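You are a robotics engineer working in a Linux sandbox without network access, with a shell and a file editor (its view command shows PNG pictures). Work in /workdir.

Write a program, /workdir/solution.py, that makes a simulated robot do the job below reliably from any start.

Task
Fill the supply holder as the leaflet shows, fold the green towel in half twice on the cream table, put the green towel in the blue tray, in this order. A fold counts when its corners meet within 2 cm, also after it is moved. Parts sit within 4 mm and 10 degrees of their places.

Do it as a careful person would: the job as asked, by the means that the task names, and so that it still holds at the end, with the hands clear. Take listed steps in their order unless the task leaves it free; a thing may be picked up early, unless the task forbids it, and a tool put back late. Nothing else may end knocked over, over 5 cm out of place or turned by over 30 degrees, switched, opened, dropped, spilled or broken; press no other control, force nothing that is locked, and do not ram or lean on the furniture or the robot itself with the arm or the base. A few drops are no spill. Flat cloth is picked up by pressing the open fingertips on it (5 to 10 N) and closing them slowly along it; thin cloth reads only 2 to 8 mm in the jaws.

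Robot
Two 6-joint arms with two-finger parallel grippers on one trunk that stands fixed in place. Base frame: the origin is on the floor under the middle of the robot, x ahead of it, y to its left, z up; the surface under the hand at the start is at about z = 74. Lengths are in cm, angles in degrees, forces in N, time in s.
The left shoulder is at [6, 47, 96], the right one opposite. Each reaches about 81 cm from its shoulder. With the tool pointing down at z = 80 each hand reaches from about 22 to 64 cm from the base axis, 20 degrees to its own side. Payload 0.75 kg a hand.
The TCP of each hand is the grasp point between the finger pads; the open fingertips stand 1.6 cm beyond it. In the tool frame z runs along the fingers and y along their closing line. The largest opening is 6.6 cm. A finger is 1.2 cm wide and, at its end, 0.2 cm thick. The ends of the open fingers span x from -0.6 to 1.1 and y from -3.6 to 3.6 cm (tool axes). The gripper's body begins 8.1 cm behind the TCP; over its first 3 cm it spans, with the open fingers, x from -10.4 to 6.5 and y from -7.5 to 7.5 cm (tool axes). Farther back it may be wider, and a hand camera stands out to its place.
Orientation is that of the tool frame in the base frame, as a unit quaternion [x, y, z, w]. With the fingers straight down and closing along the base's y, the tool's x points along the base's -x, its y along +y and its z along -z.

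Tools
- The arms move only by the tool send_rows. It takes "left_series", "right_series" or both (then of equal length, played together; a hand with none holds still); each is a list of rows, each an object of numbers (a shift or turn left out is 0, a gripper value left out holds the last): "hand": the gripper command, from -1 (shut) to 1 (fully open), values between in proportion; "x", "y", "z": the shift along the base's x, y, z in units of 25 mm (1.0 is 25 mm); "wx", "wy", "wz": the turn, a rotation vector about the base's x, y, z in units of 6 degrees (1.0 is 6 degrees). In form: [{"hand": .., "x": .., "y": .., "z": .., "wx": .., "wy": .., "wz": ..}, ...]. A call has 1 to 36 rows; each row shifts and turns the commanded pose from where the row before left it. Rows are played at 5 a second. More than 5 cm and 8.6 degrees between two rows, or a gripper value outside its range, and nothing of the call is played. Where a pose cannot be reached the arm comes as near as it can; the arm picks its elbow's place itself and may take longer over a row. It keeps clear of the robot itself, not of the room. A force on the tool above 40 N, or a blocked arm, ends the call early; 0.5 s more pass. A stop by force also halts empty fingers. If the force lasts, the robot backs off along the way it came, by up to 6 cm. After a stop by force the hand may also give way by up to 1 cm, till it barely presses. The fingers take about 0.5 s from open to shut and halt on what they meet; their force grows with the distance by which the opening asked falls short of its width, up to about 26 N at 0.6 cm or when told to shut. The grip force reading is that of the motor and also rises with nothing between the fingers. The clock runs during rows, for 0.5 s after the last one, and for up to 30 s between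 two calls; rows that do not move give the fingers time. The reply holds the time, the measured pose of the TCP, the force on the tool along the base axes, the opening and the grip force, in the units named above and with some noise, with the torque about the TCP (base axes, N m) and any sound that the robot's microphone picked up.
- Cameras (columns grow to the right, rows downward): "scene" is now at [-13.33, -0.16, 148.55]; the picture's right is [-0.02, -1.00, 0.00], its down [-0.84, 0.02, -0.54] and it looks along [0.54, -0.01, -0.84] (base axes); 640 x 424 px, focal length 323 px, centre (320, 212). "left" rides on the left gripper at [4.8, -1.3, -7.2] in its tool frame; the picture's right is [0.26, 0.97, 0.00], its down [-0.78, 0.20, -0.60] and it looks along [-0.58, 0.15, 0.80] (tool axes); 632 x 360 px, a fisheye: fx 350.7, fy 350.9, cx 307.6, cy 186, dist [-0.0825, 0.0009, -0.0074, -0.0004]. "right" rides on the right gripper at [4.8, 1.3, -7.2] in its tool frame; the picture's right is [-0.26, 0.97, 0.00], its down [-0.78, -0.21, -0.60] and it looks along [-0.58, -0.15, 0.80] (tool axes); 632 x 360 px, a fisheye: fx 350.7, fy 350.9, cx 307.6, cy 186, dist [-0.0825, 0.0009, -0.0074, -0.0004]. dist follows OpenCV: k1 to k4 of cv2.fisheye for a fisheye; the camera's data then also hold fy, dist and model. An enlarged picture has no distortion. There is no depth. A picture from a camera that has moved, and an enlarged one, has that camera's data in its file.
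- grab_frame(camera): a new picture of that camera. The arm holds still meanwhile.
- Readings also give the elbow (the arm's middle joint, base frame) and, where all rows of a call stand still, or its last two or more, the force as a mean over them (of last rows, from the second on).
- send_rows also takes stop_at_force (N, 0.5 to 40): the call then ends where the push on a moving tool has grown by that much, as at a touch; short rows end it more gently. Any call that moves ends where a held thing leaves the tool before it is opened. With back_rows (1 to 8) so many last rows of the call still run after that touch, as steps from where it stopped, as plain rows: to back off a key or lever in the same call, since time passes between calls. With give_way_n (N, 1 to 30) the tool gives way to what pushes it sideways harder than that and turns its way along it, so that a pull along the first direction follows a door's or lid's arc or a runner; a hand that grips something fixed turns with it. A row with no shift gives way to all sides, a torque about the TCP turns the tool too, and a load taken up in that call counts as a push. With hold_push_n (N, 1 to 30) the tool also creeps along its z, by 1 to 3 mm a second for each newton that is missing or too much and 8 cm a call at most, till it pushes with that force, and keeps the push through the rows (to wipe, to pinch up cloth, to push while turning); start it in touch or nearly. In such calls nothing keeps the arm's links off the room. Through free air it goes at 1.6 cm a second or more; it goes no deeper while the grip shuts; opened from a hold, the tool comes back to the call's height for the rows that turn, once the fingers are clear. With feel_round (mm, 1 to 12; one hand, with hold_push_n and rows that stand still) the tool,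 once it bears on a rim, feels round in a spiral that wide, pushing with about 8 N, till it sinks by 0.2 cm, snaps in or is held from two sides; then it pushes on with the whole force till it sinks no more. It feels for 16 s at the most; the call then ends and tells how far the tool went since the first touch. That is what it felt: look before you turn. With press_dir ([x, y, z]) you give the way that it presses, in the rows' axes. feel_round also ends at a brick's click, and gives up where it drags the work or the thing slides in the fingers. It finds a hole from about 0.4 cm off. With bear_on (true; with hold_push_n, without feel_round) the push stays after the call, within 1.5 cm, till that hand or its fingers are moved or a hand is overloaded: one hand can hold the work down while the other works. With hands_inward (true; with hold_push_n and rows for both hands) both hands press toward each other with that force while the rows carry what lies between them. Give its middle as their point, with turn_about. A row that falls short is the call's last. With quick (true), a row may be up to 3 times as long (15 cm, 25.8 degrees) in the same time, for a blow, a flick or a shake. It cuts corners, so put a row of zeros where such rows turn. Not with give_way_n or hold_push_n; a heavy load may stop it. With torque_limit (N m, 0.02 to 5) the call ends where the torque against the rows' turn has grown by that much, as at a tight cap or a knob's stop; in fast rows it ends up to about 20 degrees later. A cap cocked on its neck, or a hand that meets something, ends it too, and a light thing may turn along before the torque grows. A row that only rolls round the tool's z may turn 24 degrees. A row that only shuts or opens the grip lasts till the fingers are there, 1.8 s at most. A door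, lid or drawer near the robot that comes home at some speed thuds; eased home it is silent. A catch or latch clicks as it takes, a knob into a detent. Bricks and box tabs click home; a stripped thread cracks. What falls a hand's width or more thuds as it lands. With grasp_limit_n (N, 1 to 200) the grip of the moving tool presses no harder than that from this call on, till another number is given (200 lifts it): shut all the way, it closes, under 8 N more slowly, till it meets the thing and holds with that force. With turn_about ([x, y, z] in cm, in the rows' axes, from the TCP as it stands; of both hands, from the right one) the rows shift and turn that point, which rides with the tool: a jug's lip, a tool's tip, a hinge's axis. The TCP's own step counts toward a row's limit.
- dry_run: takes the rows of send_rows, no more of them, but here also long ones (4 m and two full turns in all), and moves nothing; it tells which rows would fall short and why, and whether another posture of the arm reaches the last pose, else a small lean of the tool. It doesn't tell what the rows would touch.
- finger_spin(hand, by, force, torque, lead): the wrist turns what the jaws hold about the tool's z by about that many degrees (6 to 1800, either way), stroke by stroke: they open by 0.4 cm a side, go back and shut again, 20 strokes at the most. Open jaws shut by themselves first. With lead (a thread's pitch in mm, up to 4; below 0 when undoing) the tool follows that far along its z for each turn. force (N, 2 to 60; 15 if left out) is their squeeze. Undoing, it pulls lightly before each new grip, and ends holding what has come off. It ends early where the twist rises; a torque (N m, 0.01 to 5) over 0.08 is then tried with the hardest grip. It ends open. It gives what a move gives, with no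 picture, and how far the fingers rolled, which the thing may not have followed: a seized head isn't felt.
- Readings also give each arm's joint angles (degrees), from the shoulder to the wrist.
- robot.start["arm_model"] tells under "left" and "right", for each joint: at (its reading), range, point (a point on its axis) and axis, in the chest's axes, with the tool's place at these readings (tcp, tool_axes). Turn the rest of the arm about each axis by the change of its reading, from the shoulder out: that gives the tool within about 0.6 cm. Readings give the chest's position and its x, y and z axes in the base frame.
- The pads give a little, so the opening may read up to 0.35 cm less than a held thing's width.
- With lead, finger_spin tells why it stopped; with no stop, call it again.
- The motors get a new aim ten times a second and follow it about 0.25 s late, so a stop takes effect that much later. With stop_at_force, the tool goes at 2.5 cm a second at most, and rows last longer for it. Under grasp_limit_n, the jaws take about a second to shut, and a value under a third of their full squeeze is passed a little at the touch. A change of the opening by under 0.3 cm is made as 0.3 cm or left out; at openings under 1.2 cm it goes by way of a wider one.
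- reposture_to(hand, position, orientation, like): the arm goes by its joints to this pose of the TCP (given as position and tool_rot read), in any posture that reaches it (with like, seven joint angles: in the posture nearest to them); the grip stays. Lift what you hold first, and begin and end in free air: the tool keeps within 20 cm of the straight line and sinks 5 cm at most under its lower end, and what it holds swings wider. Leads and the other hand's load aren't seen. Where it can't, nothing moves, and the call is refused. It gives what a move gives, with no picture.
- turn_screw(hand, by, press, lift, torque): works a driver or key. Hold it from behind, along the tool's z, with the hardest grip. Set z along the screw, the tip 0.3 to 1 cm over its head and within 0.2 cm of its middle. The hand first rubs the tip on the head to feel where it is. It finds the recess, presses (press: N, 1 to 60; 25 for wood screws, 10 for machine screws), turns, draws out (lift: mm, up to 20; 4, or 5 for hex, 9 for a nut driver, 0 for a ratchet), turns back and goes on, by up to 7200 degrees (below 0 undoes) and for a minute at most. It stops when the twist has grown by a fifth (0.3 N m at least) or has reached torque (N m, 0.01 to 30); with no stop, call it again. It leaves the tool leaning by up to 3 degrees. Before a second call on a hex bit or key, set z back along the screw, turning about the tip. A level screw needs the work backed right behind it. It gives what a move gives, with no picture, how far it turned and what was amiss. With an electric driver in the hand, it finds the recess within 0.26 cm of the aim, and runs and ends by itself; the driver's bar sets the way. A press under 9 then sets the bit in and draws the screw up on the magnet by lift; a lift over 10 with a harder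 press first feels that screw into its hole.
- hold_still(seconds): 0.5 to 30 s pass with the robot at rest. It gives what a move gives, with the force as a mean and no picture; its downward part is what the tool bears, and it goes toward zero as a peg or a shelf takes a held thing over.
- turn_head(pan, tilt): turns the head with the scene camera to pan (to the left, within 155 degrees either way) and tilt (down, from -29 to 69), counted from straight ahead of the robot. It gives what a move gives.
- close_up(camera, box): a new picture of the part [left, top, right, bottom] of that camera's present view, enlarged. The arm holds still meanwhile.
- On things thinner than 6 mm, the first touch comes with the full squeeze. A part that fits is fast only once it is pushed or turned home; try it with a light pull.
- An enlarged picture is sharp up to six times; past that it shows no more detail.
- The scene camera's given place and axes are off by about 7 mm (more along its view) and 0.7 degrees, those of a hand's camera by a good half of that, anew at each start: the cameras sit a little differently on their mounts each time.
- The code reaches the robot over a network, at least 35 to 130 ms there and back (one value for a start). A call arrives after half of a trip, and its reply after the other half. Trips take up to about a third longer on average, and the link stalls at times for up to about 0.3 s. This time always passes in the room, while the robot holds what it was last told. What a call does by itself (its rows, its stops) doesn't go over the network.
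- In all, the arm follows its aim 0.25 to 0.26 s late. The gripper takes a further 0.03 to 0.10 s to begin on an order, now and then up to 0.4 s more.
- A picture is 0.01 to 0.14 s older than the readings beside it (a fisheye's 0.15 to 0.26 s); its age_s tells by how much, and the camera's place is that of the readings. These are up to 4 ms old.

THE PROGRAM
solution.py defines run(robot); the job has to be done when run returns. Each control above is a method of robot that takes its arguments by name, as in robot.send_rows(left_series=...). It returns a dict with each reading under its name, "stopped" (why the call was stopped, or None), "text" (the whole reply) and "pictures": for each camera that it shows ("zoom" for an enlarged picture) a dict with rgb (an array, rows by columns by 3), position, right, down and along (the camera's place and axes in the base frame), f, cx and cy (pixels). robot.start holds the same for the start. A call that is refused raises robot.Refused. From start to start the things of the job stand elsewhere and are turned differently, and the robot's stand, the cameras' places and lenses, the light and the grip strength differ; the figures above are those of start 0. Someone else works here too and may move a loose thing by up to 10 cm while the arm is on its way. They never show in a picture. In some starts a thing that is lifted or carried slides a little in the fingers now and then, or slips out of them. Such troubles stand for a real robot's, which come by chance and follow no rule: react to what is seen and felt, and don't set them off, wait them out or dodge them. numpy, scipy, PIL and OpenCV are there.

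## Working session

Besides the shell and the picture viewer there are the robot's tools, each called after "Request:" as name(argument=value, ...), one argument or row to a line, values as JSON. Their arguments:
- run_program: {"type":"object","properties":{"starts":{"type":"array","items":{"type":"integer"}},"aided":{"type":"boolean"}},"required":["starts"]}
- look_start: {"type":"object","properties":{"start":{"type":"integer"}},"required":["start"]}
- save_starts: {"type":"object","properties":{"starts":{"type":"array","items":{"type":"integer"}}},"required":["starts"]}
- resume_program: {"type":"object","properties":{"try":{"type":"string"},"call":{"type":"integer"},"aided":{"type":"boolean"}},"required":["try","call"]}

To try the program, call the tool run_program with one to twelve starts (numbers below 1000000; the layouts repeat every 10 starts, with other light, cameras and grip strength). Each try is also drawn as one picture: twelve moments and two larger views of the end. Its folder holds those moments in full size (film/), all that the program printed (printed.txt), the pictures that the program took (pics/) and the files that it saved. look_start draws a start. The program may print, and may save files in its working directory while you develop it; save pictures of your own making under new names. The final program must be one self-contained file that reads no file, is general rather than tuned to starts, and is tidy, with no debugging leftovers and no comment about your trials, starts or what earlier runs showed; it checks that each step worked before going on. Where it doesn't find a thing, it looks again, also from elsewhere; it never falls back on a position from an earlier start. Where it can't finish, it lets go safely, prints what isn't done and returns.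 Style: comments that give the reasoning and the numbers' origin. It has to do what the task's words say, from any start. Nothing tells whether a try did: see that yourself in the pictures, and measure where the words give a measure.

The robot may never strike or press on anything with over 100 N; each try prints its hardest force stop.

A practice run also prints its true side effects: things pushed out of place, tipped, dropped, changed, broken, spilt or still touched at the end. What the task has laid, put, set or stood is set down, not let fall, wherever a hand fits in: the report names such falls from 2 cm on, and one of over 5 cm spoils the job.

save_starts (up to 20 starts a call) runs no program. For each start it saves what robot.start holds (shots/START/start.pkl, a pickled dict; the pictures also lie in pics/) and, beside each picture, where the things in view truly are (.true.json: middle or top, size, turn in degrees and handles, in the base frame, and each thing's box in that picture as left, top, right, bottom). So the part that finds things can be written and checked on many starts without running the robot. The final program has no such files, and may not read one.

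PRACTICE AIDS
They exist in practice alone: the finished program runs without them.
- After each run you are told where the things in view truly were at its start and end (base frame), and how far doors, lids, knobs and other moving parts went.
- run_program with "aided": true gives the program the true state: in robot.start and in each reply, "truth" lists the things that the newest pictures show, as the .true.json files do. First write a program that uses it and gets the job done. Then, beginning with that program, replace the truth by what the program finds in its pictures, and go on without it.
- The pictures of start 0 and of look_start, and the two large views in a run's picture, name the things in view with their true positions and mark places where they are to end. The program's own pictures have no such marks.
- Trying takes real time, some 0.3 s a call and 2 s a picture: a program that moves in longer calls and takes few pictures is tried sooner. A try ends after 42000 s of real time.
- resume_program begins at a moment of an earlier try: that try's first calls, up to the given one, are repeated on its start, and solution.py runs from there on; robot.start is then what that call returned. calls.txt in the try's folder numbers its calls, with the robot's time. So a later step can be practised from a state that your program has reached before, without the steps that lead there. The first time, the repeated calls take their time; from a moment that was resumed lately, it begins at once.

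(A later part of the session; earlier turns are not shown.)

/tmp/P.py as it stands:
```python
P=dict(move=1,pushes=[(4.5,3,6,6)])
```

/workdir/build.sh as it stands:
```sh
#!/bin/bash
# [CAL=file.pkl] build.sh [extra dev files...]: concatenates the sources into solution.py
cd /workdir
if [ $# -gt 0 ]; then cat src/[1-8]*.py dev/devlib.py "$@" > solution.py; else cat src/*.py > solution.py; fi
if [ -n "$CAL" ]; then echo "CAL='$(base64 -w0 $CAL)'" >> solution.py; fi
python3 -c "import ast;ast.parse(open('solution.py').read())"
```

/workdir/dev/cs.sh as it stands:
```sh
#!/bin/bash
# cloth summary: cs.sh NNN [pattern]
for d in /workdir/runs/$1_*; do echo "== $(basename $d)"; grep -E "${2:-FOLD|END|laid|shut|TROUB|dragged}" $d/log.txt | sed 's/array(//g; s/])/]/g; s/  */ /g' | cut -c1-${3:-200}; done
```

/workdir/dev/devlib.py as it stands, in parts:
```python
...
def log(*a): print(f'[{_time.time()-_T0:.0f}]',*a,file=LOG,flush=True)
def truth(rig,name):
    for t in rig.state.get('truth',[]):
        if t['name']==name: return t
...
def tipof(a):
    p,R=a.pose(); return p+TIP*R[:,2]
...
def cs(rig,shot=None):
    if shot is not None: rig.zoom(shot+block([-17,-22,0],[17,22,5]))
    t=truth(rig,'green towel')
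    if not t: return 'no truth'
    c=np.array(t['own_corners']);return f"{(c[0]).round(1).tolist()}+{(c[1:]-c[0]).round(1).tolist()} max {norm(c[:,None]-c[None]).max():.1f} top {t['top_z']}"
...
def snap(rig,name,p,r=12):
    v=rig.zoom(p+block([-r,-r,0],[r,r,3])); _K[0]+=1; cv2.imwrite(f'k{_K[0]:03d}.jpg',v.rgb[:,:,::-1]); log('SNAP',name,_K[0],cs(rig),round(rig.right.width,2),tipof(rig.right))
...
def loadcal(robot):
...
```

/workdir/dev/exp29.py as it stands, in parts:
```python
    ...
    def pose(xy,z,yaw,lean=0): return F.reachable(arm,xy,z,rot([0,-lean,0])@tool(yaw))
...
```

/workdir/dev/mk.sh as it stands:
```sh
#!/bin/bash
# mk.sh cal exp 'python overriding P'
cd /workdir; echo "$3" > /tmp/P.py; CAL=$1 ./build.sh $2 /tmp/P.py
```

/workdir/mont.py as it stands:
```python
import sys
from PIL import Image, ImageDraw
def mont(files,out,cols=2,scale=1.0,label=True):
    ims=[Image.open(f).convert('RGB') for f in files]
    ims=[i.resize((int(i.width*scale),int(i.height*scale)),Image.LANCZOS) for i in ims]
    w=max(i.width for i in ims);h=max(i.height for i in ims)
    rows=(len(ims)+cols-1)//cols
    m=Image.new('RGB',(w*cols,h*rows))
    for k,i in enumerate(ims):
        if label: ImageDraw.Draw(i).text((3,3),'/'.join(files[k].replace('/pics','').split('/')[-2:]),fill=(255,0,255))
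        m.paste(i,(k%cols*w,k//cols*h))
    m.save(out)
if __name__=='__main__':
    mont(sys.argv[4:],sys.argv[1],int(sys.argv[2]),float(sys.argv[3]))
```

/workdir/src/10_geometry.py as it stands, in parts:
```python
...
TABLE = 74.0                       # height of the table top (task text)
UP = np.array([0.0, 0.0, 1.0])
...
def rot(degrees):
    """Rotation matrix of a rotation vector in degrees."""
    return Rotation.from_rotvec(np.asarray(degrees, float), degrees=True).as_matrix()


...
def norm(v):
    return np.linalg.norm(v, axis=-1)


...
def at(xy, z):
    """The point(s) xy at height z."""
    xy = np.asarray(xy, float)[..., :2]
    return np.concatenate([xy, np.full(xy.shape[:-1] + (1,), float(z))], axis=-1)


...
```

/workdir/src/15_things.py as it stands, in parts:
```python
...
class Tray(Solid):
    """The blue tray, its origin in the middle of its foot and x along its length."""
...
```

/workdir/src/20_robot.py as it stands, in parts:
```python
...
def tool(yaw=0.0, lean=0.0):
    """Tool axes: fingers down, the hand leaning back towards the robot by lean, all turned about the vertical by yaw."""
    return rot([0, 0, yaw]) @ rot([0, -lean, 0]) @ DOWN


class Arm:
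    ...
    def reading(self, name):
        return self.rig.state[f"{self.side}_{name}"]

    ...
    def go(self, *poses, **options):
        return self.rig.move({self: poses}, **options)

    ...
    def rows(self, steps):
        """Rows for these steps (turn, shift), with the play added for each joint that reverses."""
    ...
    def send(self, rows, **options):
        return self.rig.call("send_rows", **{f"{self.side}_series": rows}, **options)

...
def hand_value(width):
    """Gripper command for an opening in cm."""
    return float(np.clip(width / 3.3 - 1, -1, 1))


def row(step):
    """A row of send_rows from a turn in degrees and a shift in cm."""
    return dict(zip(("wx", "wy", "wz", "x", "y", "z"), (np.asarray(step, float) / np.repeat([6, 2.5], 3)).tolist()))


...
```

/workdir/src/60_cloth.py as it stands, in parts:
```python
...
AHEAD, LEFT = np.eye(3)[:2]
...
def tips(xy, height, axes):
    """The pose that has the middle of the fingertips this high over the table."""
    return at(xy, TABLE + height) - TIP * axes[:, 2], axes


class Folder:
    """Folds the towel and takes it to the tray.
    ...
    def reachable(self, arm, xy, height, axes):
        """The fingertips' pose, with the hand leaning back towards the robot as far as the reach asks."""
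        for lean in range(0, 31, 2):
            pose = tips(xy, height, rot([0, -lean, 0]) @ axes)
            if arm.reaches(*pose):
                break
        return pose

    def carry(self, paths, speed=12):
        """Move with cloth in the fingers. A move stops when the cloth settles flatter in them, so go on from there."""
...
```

```bash
cd /workdir && d=$(ls -d runs/* | tail -1); echo $d; cut -c1-220 $d/log.txt | grep -v carried; python3 mont.py pics/a.png 3 0.8 $d/k*.jpg
```

```text
runs/051_start101
[10] tray [ 46.04 -33.16  74.  ] 2.0084131265151224
[22]  thing [ 0.05 -0.62 -0.04 -0.24  0.33 -0.28] 0.76 91
[35]  thing [-0.42 -0.4  -0.23 -0.21  0.2   0.11] 0.77 73
[47] FOLD2 [31.3, 0.6, 74.2]+[[0.0, -0.8, 0.3], [0.4, -0.9, 0.6], [0.3, -1.4, -0.1]] max 1.4 top 76.5
[128]   level [(array([0.1 , 0.14, 0.55]), array([ 0.67, -0.27,  0.22]), [-0.7, -3.3, 15.6], [0.13, 0.22, 0.07])]
[202]   shut [(array([35.01, -4.03, 74.66]), 0.89, array([-4.74, -1.6 ,  0.79]))]
[386] SNAP laid 3 [39.4, -40.7, 77.9]+[[-0.7, 0.1, -0.1], [-1.0, 0.4, 0.5], [0.6, -0.1, -0.7]] max 2.1 top 80.0 0.67 [ 41.47 -36.99  78.27]
[438] SNAP END 4 [34.3, -39.9, 74.5]+[[0.3, -0.2, 0.1], [0.5, 0.4, 0.5], [1.7, 0.1, 0.0]] max 1.7 top 77.3 5.97 [ 25.3  -49.55 103.78]
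[488]   down [ 0.68 -0.08  4.1 ] [ 0.11 -1.74 -0.08] [0.1, 0.3, 1.6] [0.04, -0.02, 0.0]
[520]   slid [4.01 0.17 4.16] [ 0.49 -2.22 -0.19] [-6.6, -0.6, 9.2]
[535] SNAP PUSH 4.5 3 6 5 [38.8, -39.0, 74.5]+[[0.3, -0.1, 0.1], [0.4, 0.5, 0.5], [1.7, 0.4, 0.0]] max 1.7 top 77.3 4.46 [ 25.55 -50.12  98.37]
[535] [49.0, -31.7, 75.7]
```

View /workdir/pics/a.png

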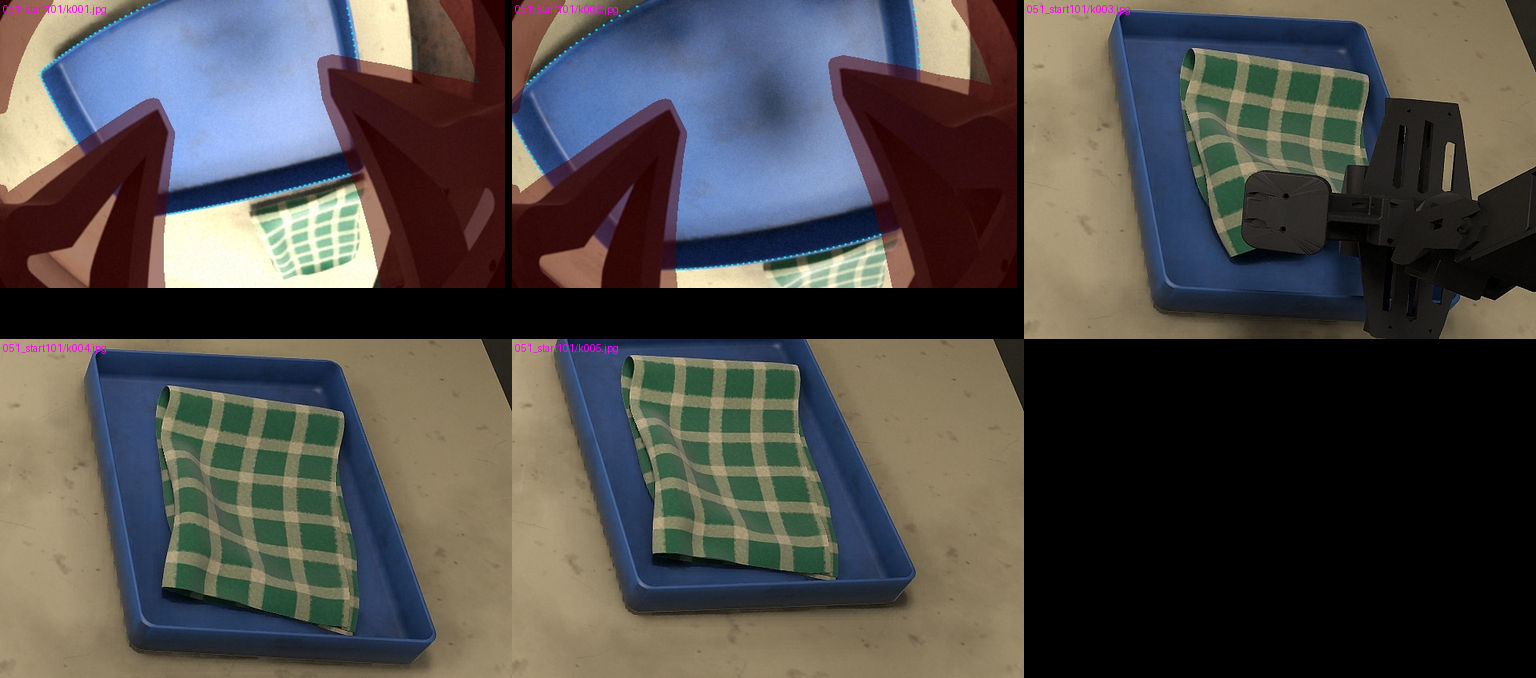

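```bash
cd /workdir; for n in 041 042; do echo == $n; grep -E "SNAP|shut|FOLD|swept" runs/${n}_start101/log.txt | cut -c1-170; done; ./dev/cs.sh 038 "FOLD2|END|laid" 150; python3 mont.py pics/a.png 4 0.6 runs/041_start101/k*.jpg runs/042_start101/k*.jpg
```

```text
== 041
[1] FOLD2 [31.3, 0.6, 74.2]+[[0.0, -0.8, 0.3], [0.4, -0.9, 0.6], [0.3, -1.4, -0.1]] max 1.4 top 76.5
[48]   shut [(array([ 39.67, -14.28,  74.56]), 0.87, array([ 7.49, -1.61, -0.17]))]
[48] swept [32.6, 1.0, 74.2]+[[0.0, -0.8, 0.3], [0.3, -1.1, 0.5], [0.2, -1.5, -0.1]] max 1.5 top 77.8
[103] SNAP hang 1 [23.6, -25.8, 74.1]+[[1.2, -1.2, 0.6], [1.9, -0.4, 2.7], [-0.3, -0.8, 0.4]] max 3.3 top 94.7 0.32 [ 24.56 -32.03  92.26]
[123] SNAP wipe 2 [28.0, -25.5, 74.1]+[[1.2, -2.0, 0.0], [2.3, -0.6, 1.8], [0.0, -1.2, 0.2]] max 3.0 top 86.0 0.32 [ 41.98 -32.36  83.71]
[147] SNAP laid 3 [35.7, -25.1, 74.5]+[[0.8, -2.0, 0.0], [3.1, -0.6, 0.0], [0.0, -1.4, 0.3]] max 3.2 top 79.6 0.32 [ 52.65 -32.43  77.36]
[177] SNAP END 4 [35.7, -25.1, 74.5]+[[0.7, -2.0, 0.0], [3.1, -0.6, 0.0], [0.2, -1.3, 0.3]] max 3.2 top 77.7 3.02 [ 25.28 -50.22 104.37]
== 042
[1] FOLD2 [31.3, 0.6, 74.2]+[[0.0, -0.8, 0.3], [0.4, -0.9, 0.6], [0.3, -1.4, -0.1]] max 1.4 top 76.5
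[53]   shut [(array([ 39.84, -14.39,  74.55]), 1.06, array([ 7.71, -1.38, -0.41]))]
[53] swept [32.3, 1.3, 74.2]+[[-0.1, -0.8, 0.3], [0.0, -1.5, 0.6], [0.1, -1.4, -0.1]] max 1.6 top 78.0
[72] SNAP over 1 [33.8, -17.8, 74.1]+[[0.3, -1.2, 0.3], [-0.9, -2.9, 1.9], [0.2, -1.4, 0.0]] max 3.6 top 82.4 0.86 [ 41.41 -34.1   80.27]
[82] SNAP laid 2 [34.3, -24.5, 77.4]+[[0.3, -0.3, -0.9], [-0.8, -2.0, -2.4], [0.2, 0.0, -1.6]] max 3.2 top 80.1 0.34 [ 42.45 -39.36  78.44]
[102] SNAP END 3 [34.3, -24.5, 77.3]+[[0.3, -0.3, -0.9], [-0.8, -2.1, -2.3], [0.2, 0.0, -1.5]] max 3.2 top 77.7 3.06 [ 25.2  -50.08 104.26]
== 038_start100
[499] FOLD2 [33.6, 1.1, 74.1]+[[-3.5, -1.3, 0.1], [-3.3, -0.6, 0.3], [-3.5, -2.4, 0.0]] max 4.2 top 76.9
[676] SNAP laid 7 [52.8, -40.7, 74.5]+[[-1.5, 0.2, 0.0], [-4.8, 0.1, 0.0], [-1.1, -1.1, 0.0]] max 4.8 top 81.0 0.38 [ 38.73 -33.21 78.26]
[700] SNAP END 8 [53.0, -40.8, 74.5]+[[-1.5, 0.2, 0.0], [-4.9, 0.2, 0.0], [-1.0, -1.0, 0.0]] max 4.9 top 77.1 4.0 [ 25.14 -49.39 103.93]
== 038_start101
[477] FOLD2 [31.3, 0.6, 74.2]+[[0.0, -0.8, 0.3], [0.4, -0.9, 0.6], [0.3, -1.4, -0.1]] max 1.4 top 76.5
[633] SNAP laid 7 [55.3, -39.9, 74.5]+[[-1.4, 1.1, 0.1], [-2.9, 1.1, 0.0], [0.7, 1.0, 0.1]] max 3.6 top 80.8 0.32 [ 40.23 -32.56 78.06]
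[660] SNAP END 8 [55.4, -40.0, 74.5]+[[-1.5, 1.2, 0.0], [-2.9, 1.2, 0.0], [0.5, 1.0, 0.2]] max 3.4 top 76.9 4.03 [ 25.17 -49.49 103.79]
== 038_start102
[472] FOLD2 [33.0, 0.5, 74.2]+[[-0.2, -1.3, 0.3], [0.6, -1.1, 1.0], [0.4, -1.4, -0.1]] max 1.6 top 76.3
[624] SNAP laid 7 [60.0, -38.8, 75.5]+[[-3.4, -0.5, 1.0], [-4.1, 0.7, -1.0], [0.2, 1.9, -0.2]] max 4.5 top 81.2 0.35 [ 43.86 -32.97 78.34]
[655] SNAP END 8 [60.1, -38.8, 75.5]+[[-3.4, -0.4, 1.0], [-4.0, 0.5, -1.0], [-0.3, 1.8, 0.1]] max 4.2 top 76.8 3.97 [ 25.31 -49.58 104.02]
== 038_start107
[465] FOLD2 [39.1, 2.0, 74.1]+[[-3.3, -1.8, 0.2], [-2.4, -3.0, 0.3], [-3.2, -2.1, 0.0]] max 3.9 top 77.1
[642] SNAP laid 7 [63.0, -40.2, 74.5]+[[-1.8, -0.9, 0.0], [-3.4, -2.3, 0.0], [0.2, 1.1, 0.1]] max 5.0 top 81.1 0.35 [ 49.84 -34.34 78.63]
[669] SNAP END 8 [63.1, -40.1, 74.5]+[[-1.7, -1.0, 0.0], [-3.3, -2.5, 0.0], [0.2, 1.0, 0.0]] max 4.9 top 76.8 4.06 [ 25.34 -49.73 104.24]
```

View /workdir/pics/a.png

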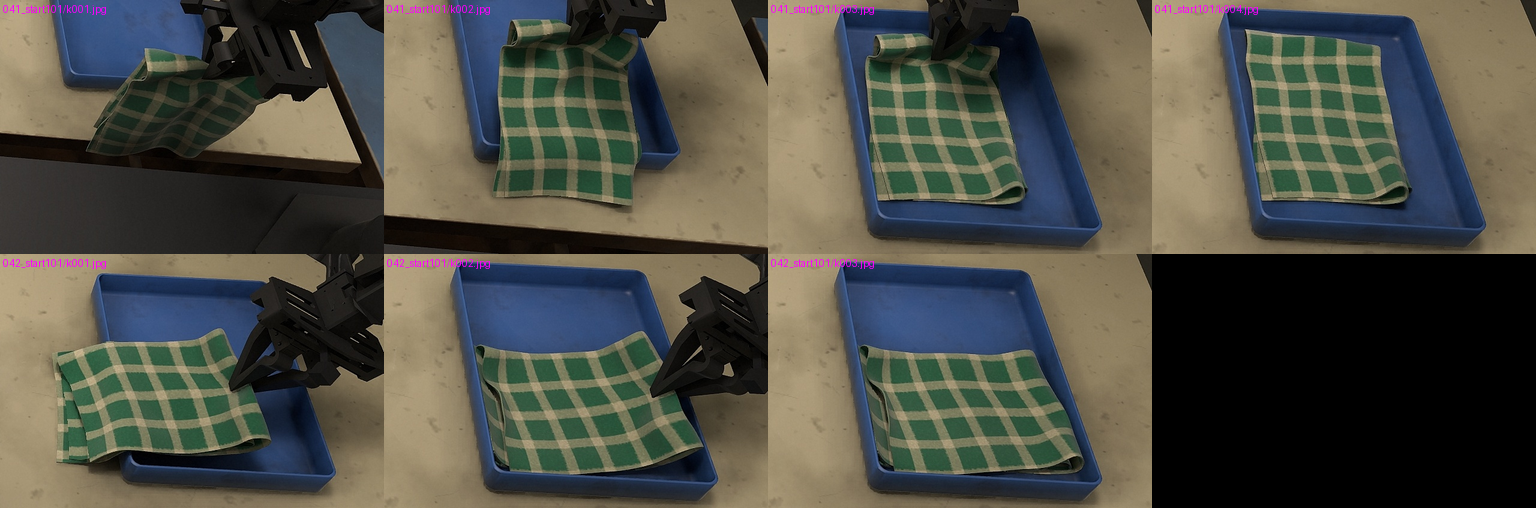

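```bash
cd /workdir && tail -16 runs/051_start101/calls.txt | cut -c1-140; cat > dev/exp30.py <<'E'
def stroke(F,rig,p,d,force,yaw=90):
    arm=rig.right; axes=F.reachable(arm,p,3,tool(yaw))[1]
    arm.go(tips(p,9,axes),tips(p,4,axes),speed=17,opening=0.0); arm.go(tips(p,2.0,axes),speed=8)
    o=dict(hold_push_n=force,press_dir=[0,0,-1])
    arm.send([{}]*5,bear_on=True,**o); a=tipof(arm); log('  down',a-at(p,TABLE),arm.reading('force'))
    if norm(d)>0: arm.send(arm.rows([np.r_[0,0,0,d/6]]*6),**o)
    log('  slid',tipof(arm)-a,arm.reading('force'))
    tcp,axes=arm.pose(); arm.go((tcp+6*UP,axes),([28,-48,92],tool(yaw)),speed=17)
def run(robot):
    rig,c=loadcal(robot); F=Folder(rig,c['edge']); arm=rig.right; tray=Tray(*c['tray'])
    snap(rig,'END',tray.pos)
    for (x,y),d,force in P:
        cc=np.array(truth(rig,'green towel')['own_corners']); e=np.r_[cc[:,0].min()+.8+x,cc[0,1]+.6+y,TABLE]
        stroke(F,rig,e,np.r_[d,0],force); snap(rig,f'STROKE {x,y} {d} {force}',tray.pos); log(truth(rig,'blue tray')['centre'])
E
dev/mk.sh runs/051_start101/cal.pkl dev/exp30.py "P=[((6,3),(1.6,0),4),((6,3),(1.6,0),4),((6,3),(-2.4,0),4)]"
```

```text
69 112.8 s send_rows
70 115.3 s send_rows
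71 119.8 s send_rows
72 122.4 s send_rows
73 122.4 s close_up
74 124.0 s send_rows
75 125.9 s send_rows
76 127.9 s send_rows
77 127.9 s close_up
78 130.5 s send_rows
79 131.6 s send_rows
80 132.8 s send_rows
81 134.6 s send_rows
82 136.7 s send_rows
83 139.3 s send_rows
84 139.3 s close_up
```

Request:
resume_program(
  try="051_start101",
  call=77,
  aided=true,
)

```text
start 101: the program ran to its end; ended at 155 s after 19 calls; force stops 0; side effects: none; picture: runs/052_start101/film.png
truly, at the start (base frame, cm): green wire spool middle [42.2, 47.9, 75.5], turned -106.0 degrees; red wire spool middle [43.5, 39.5, 75.5], turned 169.0 degrees; black wire spool middle [41.1, 29.8, 75.5], turned 156.0 degrees; glue bottle middle [32.7, 34.9, 77.9], turned -107.0 degrees; blue fuse jar middle [29.2, 43.0, 76.1], turned 176.0 degrees; yellow grease pot middle [32.2, 53.2, 75.6], turned 138.0 degrees; green towel middle [50.4, 0.6, 74.1], its own corners [[35.0, 20.6, 74.1], [37.2, -19.4, 74.1], [64.9, -19.0, 74.1], [62.7, 21.1, 74.1]], 100% lying open; cream table top [60.0, 1.5, 74.0], turned -90.0 degrees; towel tray top [45.0, -33.0, 74.4], turned -90.0 degrees; leaflet middle [76.0, 32.2, 87.3], turned -95.0 degrees; blue tray middle [45.0, -33.0, 75.7], turned -90.0 degrees
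truly, at the end (base frame, cm): green wire spool middle [42.2, 47.9, 75.5], turned -106.0 degrees; red wire spool middle [43.5, 39.5, 75.5], turned 169.0 degrees; black wire spool middle [41.1, 29.8, 75.5], turned 156.0 degrees; glue bottle middle [32.7, 34.9, 77.9], turned -107.0 degrees; blue fuse jar middle [29.2, 43.0, 76.1], turned 176.0 degrees; yellow grease pot middle [32.2, 53.2, 75.6], turned 138.0 degrees; green towel middle [46.5, -34.6, 75.0], its own corners [[35.5, -39.4, 74.5], [35.8, -39.5, 74.7], [36.2, -38.9, 74.9], [37.2, -39.3, 74.5]], 27% lying open; cream table top [60.0, 1.5, 74.0], turned -90.0 degrees; towel tray top [45.2, -33.8, 74.4], turned -88.0 degrees; blue tray middle [45.2, -33.8, 75.7], turned -88.0 degrees
```

```bash
cd /workdir && d=$(ls -d runs/* | tail -1); echo $d; cut -c1-220 $d/log.txt | grep -v carried; python3 mont.py pics/a.png 4 0.6 $d/k*.jpg
```

```text
runs/052_start101
[499] SNAP END 1 [34.3, -39.9, 74.5]+[[0.3, -0.2, 0.1], [0.5, 0.4, 0.5], [1.7, 0.1, 0.0]] max 1.7 top 77.3 5.97 [ 25.28 -49.59 103.82]
[530]   down [-0.08 -0.04  1.08] [0.2, -0.7, 2.1]
[569]   slid [ 1.7   0.31 -0.02] [-4.5, -0.8, 6.1]
[596] SNAP STROKE (6, 3) (1.6, 0) 4 2 [35.8, -39.7, 74.5]+[[0.3, -0.1, 0.2], [0.7, 0.6, 0.4], [1.7, 0.2, 0.0]] max 1.7 top 77.3 0.0 [ 28.34 -48.07  90.7 ]
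[596] [45.2, -33.8, 75.7]
[625]   down [-0.05 -0.03  1.06] [1.4, -0.1, 2.1]
[657]   slid [ 1.71  0.26 -0.1 ] [-5.3, -0.2, 6.4]
[683] SNAP STROKE (6, 3) (1.6, 0) 4 3 [37.3, -39.6, 74.5]+[[0.3, -0.1, 0.2], [0.7, 0.6, 0.4], [1.7, 0.2, 0.0]] max 1.7 top 77.3 0.0 [ 28.46 -48.04  90.78]
[683] [45.2, -33.8, 75.7]
[698]   down [0.   0.13 1.11] [0.9, -0.3, 3.4]
[724]   slid [-1.47  0.1  -0.07] [5.2, -0.1, 6.7]
[736] SNAP STROKE (6, 3) (-2.4, 0) 4 4 [35.5, -39.4, 74.5]+[[0.3, -0.1, 0.2], [0.7, 0.5, 0.4], [1.7, 0.1, 0.0]] max 1.7 top 77.3 0.0 [ 27.57 -47.76  90.22]
[736] [45.2, -33.8, 75.7]
```

View /workdir/pics/a.png

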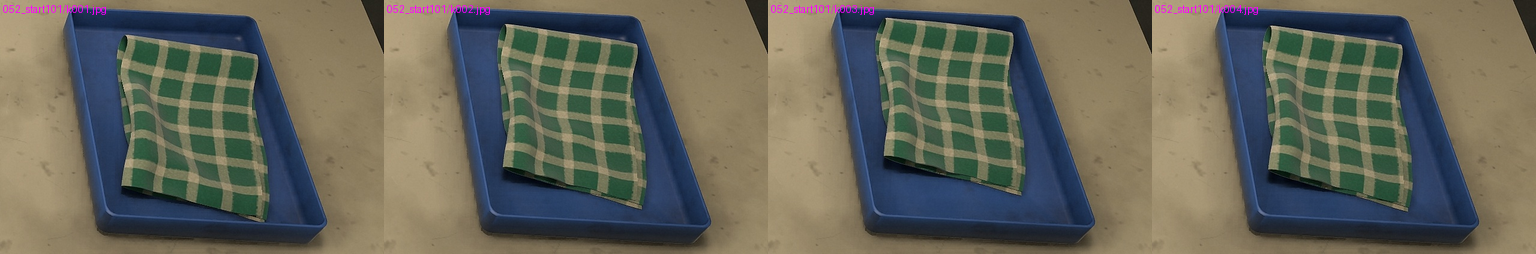

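```bash
cd /workdir; cat > dev/exp31.py <<'E'
def run(robot):
    rig,c=loadcal(robot); F=Folder(rig,c['edge']); arm=rig.right; tray=Tray(*c['tray'])
    def pose(xy,z,lean=0,yaw=90): return F.reachable(arm,xy,z,rot([0,-lean,0])@tool(yaw))
    t=tipof(arm); log('start',t,cs(rig))
    if P.get('path'): F.carry({arm:[pose(t+x*AHEAD,*r) for x,*r in P['path']]},speed=8); snap(rig,'posed',tray.pos)
    n=P.get('n',1); w=P.get('w',6.0); step=np.r_[0,0,0,np.array(P.get('during',[0,0,0]))/n]
    arm.send([{"hand":hand_value(v),**row(step)} for v in np.linspace(0.6,w,n+1)[1:]]+[{}]*2)
    if P.get('mid'): snap(rig,'open',tray.pos)
    tcp,axes=arm.pose()
    arm.go((tcp-4*axes[:,2]+3*UP,axes),(tcp-6*axes[:,2]+12*UP,axes),speed=15)
    arm.go(([30,-50,100],tool(90)),speed=17); snap(rig,'END',tray.pos); log(P)
E
cat > dev/last.sh <<'E'
#!/bin/bash
# last.sh [n]: logs of the last n runs and a montage of their last pictures
cd /workdir; f=""; for d in $(ls -d runs/* | tail -${1:-1}); do echo "== $d"; grep -E "${2:-SNAP|\{}" $d/log.txt | cut -c1-190; f="$f $(ls $d/k*.jpg | tail -1)"; done; python3 mont.py pics/a.png 4 0.6 $f
E
chmod +x dev/last.sh; dev/mk.sh runs/051_start101/cal.pkl dev/exp31.py "P=dict(path=[(0,6,50)])"
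```

```text
(no output)
```

Request:
resume_program(
  try="051_start101",
  call=73,
  aided=true,
)

```text
start 101: the program ran to its end; ended at 129 s after 6 calls; force stops 0; side effects: none; picture: runs/053_start101/film.png
truly, at the start (base frame, cm): green wire spool middle [42.2, 47.9, 75.5], turned -106.0 degrees; red wire spool middle [43.5, 39.5, 75.5], turned 169.0 degrees; black wire spool middle [41.1, 29.8, 75.5], turned 156.0 degrees; glue bottle middle [32.7, 34.9, 77.9], turned -107.0 degrees; blue fuse jar middle [29.2, 43.0, 76.1], turned 176.0 degrees; yellow grease pot middle [32.2, 53.2, 75.6], turned 138.0 degrees; green towel middle [50.4, 0.6, 74.1], its own corners [[35.0, 20.6, 74.1], [37.2, -19.4, 74.1], [64.9, -19.0, 74.1], [62.7, 21.1, 74.1]], 100% lying open; cream table top [60.0, 1.5, 74.0], turned -90.0 degrees; towel tray top [45.0, -33.0, 74.4], turned -90.0 degrees; leaflet middle [76.0, 32.2, 87.3], turned -95.0 degrees; blue tray middle [45.0, -33.0, 75.7], turned -90.0 degrees
truly, at the end (base frame, cm): green wire spool middle [42.2, 47.9, 75.5], turned -106.0 degrees; red wire spool middle [43.5, 39.5, 75.5], turned 169.0 degrees; black wire spool middle [41.1, 29.8, 75.5], turned 156.0 degrees; glue bottle middle [32.7, 34.9, 77.9], turned -107.0 degrees; blue fuse jar middle [29.2, 43.0, 76.1], turned 176.0 degrees; yellow grease pot middle [32.2, 53.2, 75.6], turned 138.0 degrees; green towel middle [44.1, -35.1, 75.1], its own corners [[33.2, -40.0, 74.5], [33.6, -40.1, 74.7], [33.6, -39.4, 75.0], [35.0, -40.0, 74.5]], 27% lying open; cream table top [60.0, 1.5, 74.0], turned -90.0 degrees; towel tray top [45.2, -33.8, 74.4], turned -88.0 degrees; blue tray middle [45.2, -33.8, 75.7],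 turned -88.0 degrees
```

```bash
cd /workdir && dev/mk.sh runs/051_start101/cal.pkl dev/exp31.py "P=dict(path=[(0,2.0,40)],n=8)"
```

```text
(no output)
```

Request:
resume_program(
  try="051_start101",
  call=73,
  aided=true,
)

```text
start 101: the program ran to its end; ended at 130 s after 6 calls; force stops 0; side effects: none; picture: runs/054_start101/film.png
truly, at the start (base frame, cm): green wire spool middle [42.2, 47.9, 75.5], turned -106.0 degrees; red wire spool middle [43.5, 39.5, 75.5], turned 169.0 degrees; black wire spool middle [41.1, 29.8, 75.5], turned 156.0 degrees; glue bottle middle [32.7, 34.9, 77.9], turned -107.0 degrees; blue fuse jar middle [29.2, 43.0, 76.1], turned 176.0 degrees; yellow grease pot middle [32.2, 53.2, 75.6], turned 138.0 degrees; green towel middle [50.4, 0.6, 74.1], its own corners [[35.0, 20.6, 74.1], [37.2, -19.4, 74.1], [64.9, -19.0, 74.1], [62.7, 21.1, 74.1]], 100% lying open; cream table top [60.0, 1.5, 74.0], turned -90.0 degrees; towel tray top [45.0, -33.0, 74.4], turned -90.0 degrees; leaflet middle [76.0, 32.2, 87.3], turned -95.0 degrees; blue tray middle [45.0, -33.0, 75.7], turned -90.0 degrees
truly, at the end (base frame, cm): green wire spool middle [42.2, 47.9, 75.5], turned -106.0 degrees; red wire spool middle [43.5, 39.5, 75.5], turned 169.0 degrees; black wire spool middle [41.1, 29.8, 75.5], turned 156.0 degrees; glue bottle middle [32.7, 34.9, 77.9], turned -107.0 degrees; blue fuse jar middle [29.2, 43.0, 76.1], turned 176.0 degrees; yellow grease pot middle [32.2, 53.2, 75.6], turned 138.0 degrees; green towel middle [44.4, -35.5, 75.1], its own corners [[34.1, -40.4, 74.5], [34.2, -40.5, 74.8], [34.3, -40.2, 75.2], [38.4, -40.8, 74.5]], 26% lying open; cream table top [60.0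, 1.5, 74.0], turned -90.0 degrees; towel tray top [44.3, -34.0, 74.4], turned -89.0 degrees; blue tray middle [44.3, -34.0, 75.7], turned -89.0 degrees
```

```bash
cd /workdir && dev/mk.sh runs/051_start101/cal.pkl dev/exp31.py "P=dict(path=[(0.5,1.3,5)],n=6,during=[-1,0,0])"
```

```text
(no output)
```

Request:
resume_program(
  try="051_start101",
  call=73,
  aided=true,
)

```text
start 101: the program ran to its end; ended at 131 s after 6 calls; force stops 0; side effects: none; picture: runs/055_start101/film.png
truly, at the start (base frame, cm): green wire spool middle [42.2, 47.9, 75.5], turned -106.0 degrees; red wire spool middle [43.5, 39.5, 75.5], turned 169.0 degrees; black wire spool middle [41.1, 29.8, 75.5], turned 156.0 degrees; glue bottle middle [32.7, 34.9, 77.9], turned -107.0 degrees; blue fuse jar middle [29.2, 43.0, 76.1], turned 176.0 degrees; yellow grease pot middle [32.2, 53.2, 75.6], turned 138.0 degrees; green towel middle [50.4, 0.6, 74.1], its own corners [[35.0, 20.6, 74.1], [37.2, -19.4, 74.1], [64.9, -19.0, 74.1], [62.7, 21.1, 74.1]], 100% lying open; cream table top [60.0, 1.5, 74.0], turned -90.0 degrees; towel tray top [45.0, -33.0, 74.4], turned -90.0 degrees; leaflet middle [76.0, 32.2, 87.3], turned -95.0 degrees; blue tray middle [45.0, -33.0, 75.7], turned -90.0 degrees
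truly, at the end (base frame, cm): green wire spool middle [42.2, 47.9, 75.5], turned -106.0 degrees; red wire spool middle [43.5, 39.5, 75.5], turned 169.0 degrees; black wire spool middle [41.1, 29.8, 75.5], turned 156.0 degrees; glue bottle middle [32.7, 34.9, 77.9], turned -107.0 degrees; blue fuse jar middle [29.2, 43.0, 76.1], turned 176.0 degrees; yellow grease pot middle [32.2, 53.2, 75.6], turned 138.0 degrees; green towel middle [46.8, -34.7, 75.1], its own corners [[36.9, -40.8, 74.5], [37.3, -40.6, 74.8], [37.7, -40.4, 75.1], [38.3, -40.8, 74.5]], 27% lying open; cream table top [60.0, 1.5, 74.0], turned -90.0 degrees; towel tray top [44.6, -33.9, 74.4], turned -89.0 degrees; blue tray middle [44.6, -33.9, 75.7], turned -89.0 degrees
```

```bash
cd /workdir && dev/last.sh 3
```

```text
== runs/053_start101
[386] SNAP posed 1 [39.1, -40.8, 79.4]+[[-0.7, 0.1, -0.2], [-1.1, 0.4, 0.4], [0.7, -0.1, -0.6]] max 2.1 top 81.2 0.65 [ 41.03 -37.    79.83]
[452] SNAP END 2 [33.2, -40.0, 74.5]+[[0.4, -0.1, 0.2], [0.4, 0.6, 0.5], [1.8, 0.0, 0.0]] max 1.8 top 77.3 5.95 [ 29.96 -49.52  98.53]
[452] {'path': [(0, 6, 50)]}
== runs/054_start101
[31] SNAP posed 1 [38.9, -40.8, 75.4]+[[-0.6, 0.2, 0.0], [-1.0, 0.5, 0.6], [0.6, 0.0, -0.8]] max 2.2 top 77.6 0.67 [ 40.99 -37.    75.68]
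[159] SNAP END 2 [34.1, -40.4, 74.5]+[[0.1, -0.1, 0.3], [0.2, 0.2, 0.7], [4.3, -0.4, 0.0]] max 4.3 top 77.3 6.02 [ 30.   -49.47  98.47]
[159] {'path': [(0, 2.0, 40)], 'n': 8}
== runs/055_start101
[47] SNAP posed 1 [39.9, -40.3, 75.6]+[[-0.6, 0.2, 0.3], [-0.5, 0.5, 0.9], [0.0, -0.1, -1.1]] max 2.1 top 78.3 0.65 [ 41.56 -36.72  75.18]
[124] SNAP END 2 [36.9, -40.8, 74.5]+[[0.4, 0.2, 0.3], [0.8, 0.4, 0.6], [1.4, 0.0, 0.0]] max 1.4 top 76.9 6.02 [ 30.13 -49.93  98.92]
[124] {'path': [(0.5, 1.3, 5)], 'n': 6, 'during': [-1, 0, 0]}
```

View /workdir/pics/a.png

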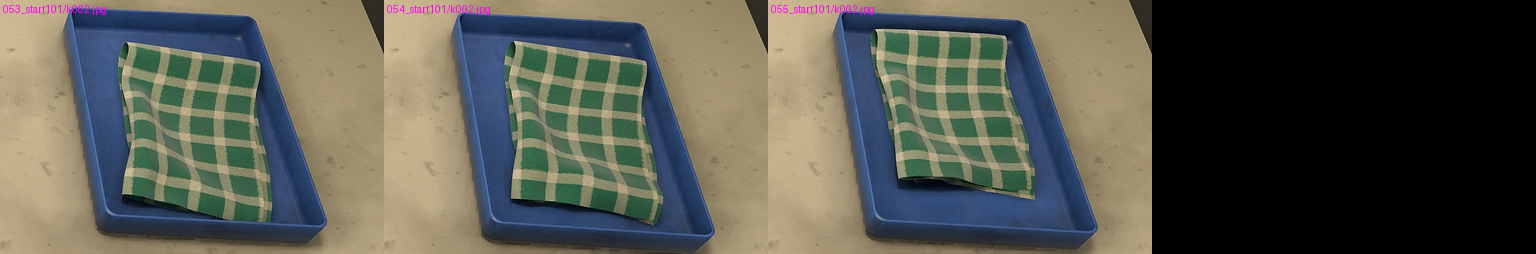

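```bash
cd /workdir; dev/mk.sh runs/051_start101/cal.pkl dev/exp31.py "P=dict(path=[(-1,2.0,-12)],n=6,during=[0,0,0])"
```

```text
(no output)
```

Request:
resume_program(
  try="051_start101",
  call=73,
  aided=true,
)

```text
start 101: the program ran to its end; ended at 141 s after 6 calls; force stops 0; side effects: none; picture: runs/056_start101/film.png
truly, at the start (base frame, cm): green wire spool middle [42.2, 47.9, 75.5], turned -106.0 degrees; red wire spool middle [43.5, 39.5, 75.5], turned 169.0 degrees; black wire spool middle [41.1, 29.8, 75.5], turned 156.0 degrees; glue bottle middle [32.7, 34.9, 77.9], turned -107.0 degrees; blue fuse jar middle [29.2, 43.0, 76.1], turned 176.0 degrees; yellow grease pot middle [32.2, 53.2, 75.6], turned 138.0 degrees; green towel middle [50.4, 0.6, 74.1], its own corners [[35.0, 20.6, 74.1], [37.2, -19.4, 74.1], [64.9, -19.0, 74.1], [62.7, 21.1, 74.1]], 100% lying open; cream table top [60.0, 1.5, 74.0], turned -90.0 degrees; towel tray top [45.0, -33.0, 74.4], turned -90.0 degrees; leaflet middle [76.0, 32.2, 87.3], turned -95.0 degrees; blue tray middle [45.0, -33.0, 75.7], turned -90.0 degrees
truly, at the end (base frame, cm): green wire spool middle [42.2, 47.9, 75.5], turned -106.0 degrees; red wire spool middle [43.5, 39.5, 75.5], turned 169.0 degrees; black wire spool middle [41.1, 29.8, 75.5], turned 156.0 degrees; glue bottle middle [32.7, 34.9, 77.9], turned -107.0 degrees; blue fuse jar middle [29.2, 43.0, 76.1], turned 176.0 degrees; yellow grease pot middle [32.2, 53.2, 75.6], turned 138.0 degrees; green towel middle [46.0, -34.7, 75.1], its own corners [[37.0, -40.4, 74.7], [36.4, -40.2, 76.2], [37.3, -40.0, 76.9], [36.9, -39.9, 74.5]], 26% lying open; cream table top [60.0, 1.5, 74.0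], turned -90.0 degrees; towel tray top [45.2, -33.8, 74.4], turned -88.0 degrees; blue tray middle [45.2, -33.8, 75.7], turned -88.0 degrees
```

```bash
cd /workdir && dev/mk.sh runs/051_start101/cal.pkl dev/exp31.py "P=dict(path=[(0,3.0,3)],n=1)"
```

```text
(no output)
```

Request:
resume_program(
  try="051_start101",
  call=73,
  aided=true,
)

```text
start 101: the program ran to its end; ended at 130 s after 6 calls; force stops 0; side effects: none; picture: runs/057_start101/film.png
truly, at the start (base frame, cm): green wire spool middle [42.2, 47.9, 75.5], turned -106.0 degrees; red wire spool middle [43.5, 39.5, 75.5], turned 169.0 degrees; black wire spool middle [41.1, 29.8, 75.5], turned 156.0 degrees; glue bottle middle [32.7, 34.9, 77.9], turned -107.0 degrees; blue fuse jar middle [29.2, 43.0, 76.1], turned 176.0 degrees; yellow grease pot middle [32.2, 53.2, 75.6], turned 138.0 degrees; green towel middle [50.4, 0.6, 74.1], its own corners [[35.0, 20.6, 74.1], [37.2, -19.4, 74.1], [64.9, -19.0, 74.1], [62.7, 21.1, 74.1]], 100% lying open; cream table top [60.0, 1.5, 74.0], turned -90.0 degrees; towel tray top [45.0, -33.0, 74.4], turned -90.0 degrees; leaflet middle [76.0, 32.2, 87.3], turned -95.0 degrees; blue tray middle [45.0, -33.0, 75.7], turned -90.0 degrees
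truly, at the end (base frame, cm): green wire spool middle [42.2, 47.9, 75.5], turned -106.0 degrees; red wire spool middle [43.5, 39.5, 75.5], turned 169.0 degrees; black wire spool middle [41.1, 29.8, 75.5], turned 156.0 degrees; glue bottle middle [32.7, 34.9, 77.9], turned -107.0 degrees; blue fuse jar middle [29.2, 43.0, 76.1], turned 176.0 degrees; yellow grease pot middle [32.2, 53.2, 75.6], turned 138.0 degrees; green towel middle [44.8, -35.0, 75.1], its own corners [[34.1, -39.8, 74.5], [34.3, -39.8, 74.7], [34.3, -39.1, 75.0], [35.6, -39.7, 74.5]], 26% lying open; cream table top [60.0, 1.5, 74.0], turned -90.0 degrees; towel tray top [45.2, -33.8, 74.4], turned -88.0 degrees; blue tray middle [45.2, -33.8, 75.7], turned -88.0 degrees
```

```bash
cd /workdir && dev/mk.sh runs/051_start101/cal.pkl dev/exp31.py "P=dict(path=[(-1.5,2.5,10),(-1.5,1.5,0)],n=8,during=[2,0,0])"
```

```text
(no output)
```

Request:
resume_program(
  try="051_start101",
  call=73,
  aided=true,
)

```text
start 101: the program ran to its end; ended at 131 s after 6 calls; force stops 0; side effects: none; picture: runs/058_start101/film.png
truly, at the start (base frame, cm): green wire spool middle [42.2, 47.9, 75.5], turned -106.0 degrees; red wire spool middle [43.5, 39.5, 75.5], turned 169.0 degrees; black wire spool middle [41.1, 29.8, 75.5], turned 156.0 degrees; glue bottle middle [32.7, 34.9, 77.9], turned -107.0 degrees; blue fuse jar middle [29.2, 43.0, 76.1], turned 176.0 degrees; yellow grease pot middle [32.2, 53.2, 75.6], turned 138.0 degrees; green towel middle [50.4, 0.6, 74.1], its own corners [[35.0, 20.6, 74.1], [37.2, -19.4, 74.1], [64.9, -19.0, 74.1], [62.7, 21.1, 74.1]], 100% lying open; cream table top [60.0, 1.5, 74.0], turned -90.0 degrees; towel tray top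 [45.0, -33.0, 74.4], turned -90.0 degrees; leaflet middle [76.0, 32.2, 87.3], turned -95.0 degrees; blue tray middle [45.0, -33.0, 75.7], turned -90.0 degrees
truly, at the end (base frame, cm): green wire spool middle [42.2, 47.9, 75.5], turned -106.0 degrees; red wire spool middle [43.5, 39.5, 75.5], turned 169.0 degrees; black wire spool middle [41.1, 29.8, 75.5], turned 156.0 degrees; glue bottle middle [32.7, 34.9, 77.9], turned -107.0 degrees; blue fuse jar middle [29.2, 43.0, 76.1], turned 176.0 degrees; yellow grease pot middle [32.2, 53.2, 75.6], turned 138.0 degrees; green towel middle [47.1, -34.1, 75.0], its own corners [[37.6, -40.9, 74.5], [38.1, -40.8, 74.8], [38.4, -40.5, 75.1], [39.1, -40.8, 74.5]], 27% lying open; cream table top [60.0, 1.5, 74.0], turned -90.0 degrees; towel tray top [45.2, -33.8, 74.4], turned -88.0 degrees; blue tray middle [45.2, -33.8, 75.7], turned -88.0 degrees
```

```bash
cd /workdir && dev/last.sh 3
```

```text
== runs/056_start101
[84] SNAP posed 1 [38.9, -40.2, 75.8]+[[-0.4, 0.2, 0.6], [-0.1, 0.4, 1.2], [-0.3, 0.0, -1.1]] max 2.3 top 78.6 0.63 [ 40.46 -36.77  75.53]
[383] SNAP END 2 [37.0, -40.4, 74.7]+[[-0.6, 0.2, 1.5], [0.3, 0.4, 2.2], [-0.1, 0.5, -0.2]] max 2.4 top 77.3 5.95 [ 30.2  -50.15  99.13]
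[383] {'path': [(-1, 2.0, -12)], 'n': 6, 'during': [0, 0, 0]}
== runs/057_start101
[42] SNAP posed 1 [39.2, -40.4, 76.6]+[[-0.5, 0.2, 0.5], [-0.4, 0.4, 1.1], [0.0, 0.0, -1.0]] max 2.2 top 79.3 0.63 [ 40.83 -36.91  76.46]
[77] SNAP END 2 [34.1, -39.8, 74.5]+[[0.2, 0.0, 0.2], [0.2, 0.7, 0.5], [1.5, 0.1, 0.0]] max 1.5 top 77.3 6.02 [ 30.25 -50.06  99.04]
[77] {'path': [(0, 3.0, 3)], 'n': 1}
== runs/058_start101
[44] SNAP posed 1 [37.9, -40.2, 75.6]+[[-0.5, 0.2, 0.5], [-0.3, 0.5, 1.1], [-0.1, 0.0, -1.1]] max 2.3 top 78.5 0.65 [ 39.53 -36.67  75.34]
[129] SNAP END 2 [37.6, -40.9, 74.5]+[[0.5, 0.1, 0.3], [0.8, 0.4, 0.6], [1.5, 0.1, 0.0]] max 1.5 top 76.8 6.0 [ 30.19 -49.92  99.  ]
[129] {'path': [(-1.5, 2.5, 10), (-1.5, 1.5, 0)], 'n': 8, 'during': [2, 0, 0]}
```

View /workdir/pics/a.png

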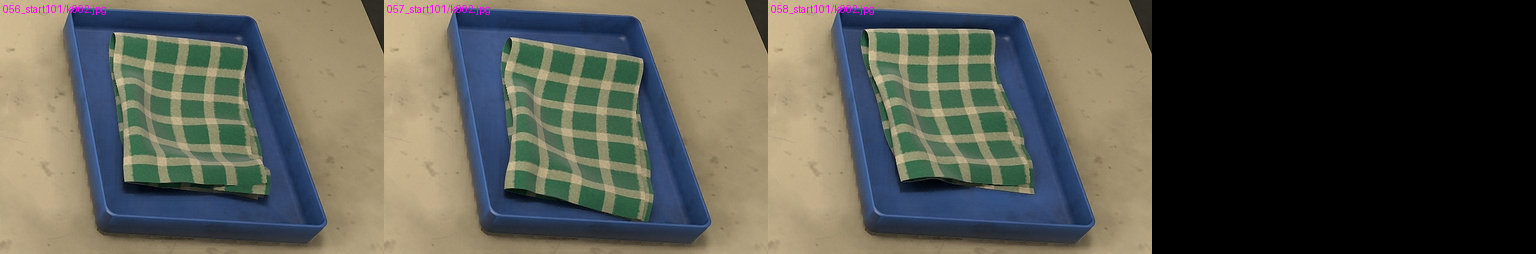

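```bash
cd /workdir; for s in 105 106; do grep -E "sight|level|PINCH|shut" runs/047_start$s/log.txt | head -10 | sed 's/array(//g; s/])/]/g; s/  */ /g' | cut -c1-330; echo; done; ls runs/047_start106/pics | head -20; python3 mont.py pics/a.png 3 0.8 runs/047_start106/pics/000_left.png $(ls runs/047_start106/pics/*_left.png | sed -n 2,3p) $(ls runs/047_start105/pics/*_left.png | sed -n 1,3p)
```

```text
[27] sight left 0.96189684 [ 3.59 -1.41 -0.13 -0.4 0.78 -0.64] [-0.41 0.18 -0. ]
[42] sight right 0.9726421 [ 0.4 0.93 0.24 -0.75 0.38 0.42] [-0.26 -0.06 -0.32]
[51] sight right 0.95819545 [ 0.04 0.02 -0.04 -0. 0.05 -0.03] [-0.26 -0.06 -0.32]
[59] sight right 0.9660252 [-0.06 0.06 0.08 0. -0.04 -0.05] [-0.26 -0.06 -0.32]
[71] sight left 0.9303832 [ 0.14 -0.43 0.09 -0.18 0.23 0.07] [-0.41 0.18 -0. ]
[77] sight right 0.938816 [-0.32 0.17 -0. 0.42 -0.38 0. ] [-0.26 -0.06 -0.32]
[113] level [([ 0.27, -0.23, -0.35], [-0.18, -0.63, -0.18], [-6.9, 4.0, 15.4], [0.13, -0.1, 0.02], ([0.68, 0.55, 0.45], [ 0.45, -0.16, -0.3 ], [-6.9, -4.8, 14.9], [-0.18, -0.36, -0.08]]
[163] shut [([49.75, 17.18, 73.66], 0.24, [ 0.05, -1.39, -87.93]), ([ 51.57, -15.15, 74.5 ], 0.2, [ 0.59, -1.75, 92.09])]
[165] PINCH 0.5 [ 3.8 -5.4 4.3 -1.1]
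[281] level [([-0.04, -0. , 0.81], [-0.27, -0.5 , -0.03], [-0.8, -2.4, 8.4], [0.07, -0.04, 0.02]]

[26] sight left 0.9841497 [ 0.33 0.79 -2.21 -2.6 0.44 0.46] None
[41] sight right 0.98977894 [ 2.46 2.39 0.21 -2.12 -0.25 0.27] [-0.23 0.14 0.29]
[50] sight right 0.9868324 [ 0.01 -0.06 0.03 0.13 -0.19 -0.12] [-0.23 0.14 0.29]
[58] sight right 0.9911627 [ 0.06 0.1 0.03 -0.1 -0.14 0.01] [-0.23 0.14 0.29]
[69] sight left 0.97759914 [ 0.5 -0.51 -0.15 0.61 1.23 -0.22] None
[74] sight right 0.9792036 [ 0.01 0.37 0.13 0.19 -0.47 -0.1 ] [-0.23 0.14 0.29]
[102] level [([ 0.34, -0.06, 0.35], [ 0.02, -0.7 , 0.18], [-3.9, 3.3, 16.3], [0.22, 0.24, -0.07], ([0.08, 0.06, 0.25], [ 0.04, -0.3 , -0.1 ], [-3.3, -3.7, 16.1], [-0.15, 0.24, 0.03]]
[164] shut [([42.57, 18.39, 74.37], 0.22, [ 0.09, -1.28, -90.74]), ([ 41.8 , -14.74, 74.29], 0.22, [-0.1 , -1.4 , 89.18])]
[166] PINCH 0.5 [ 3.1 -1.9 2.8 -1.8]
[270] level [([0.17, 0.26, 0.73], [ 0.45, -1.47, -0.31], [-5.8, -3.1, 16.9], [-0.33, 0.14, -0.3]]

000_left.json
000_left.png
000_right.json
000_right.png
000_scene.json
000_scene.png
005_scene.json
005_scene.png
006_zoom.json
006_zoom.png
007_zoom.json
007_zoom.png
008_zoom.json
008_zoom.png
009_zoom.json
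009_zoom.png
013_left.json
013_left.png
017_right.json
017_right.png
```

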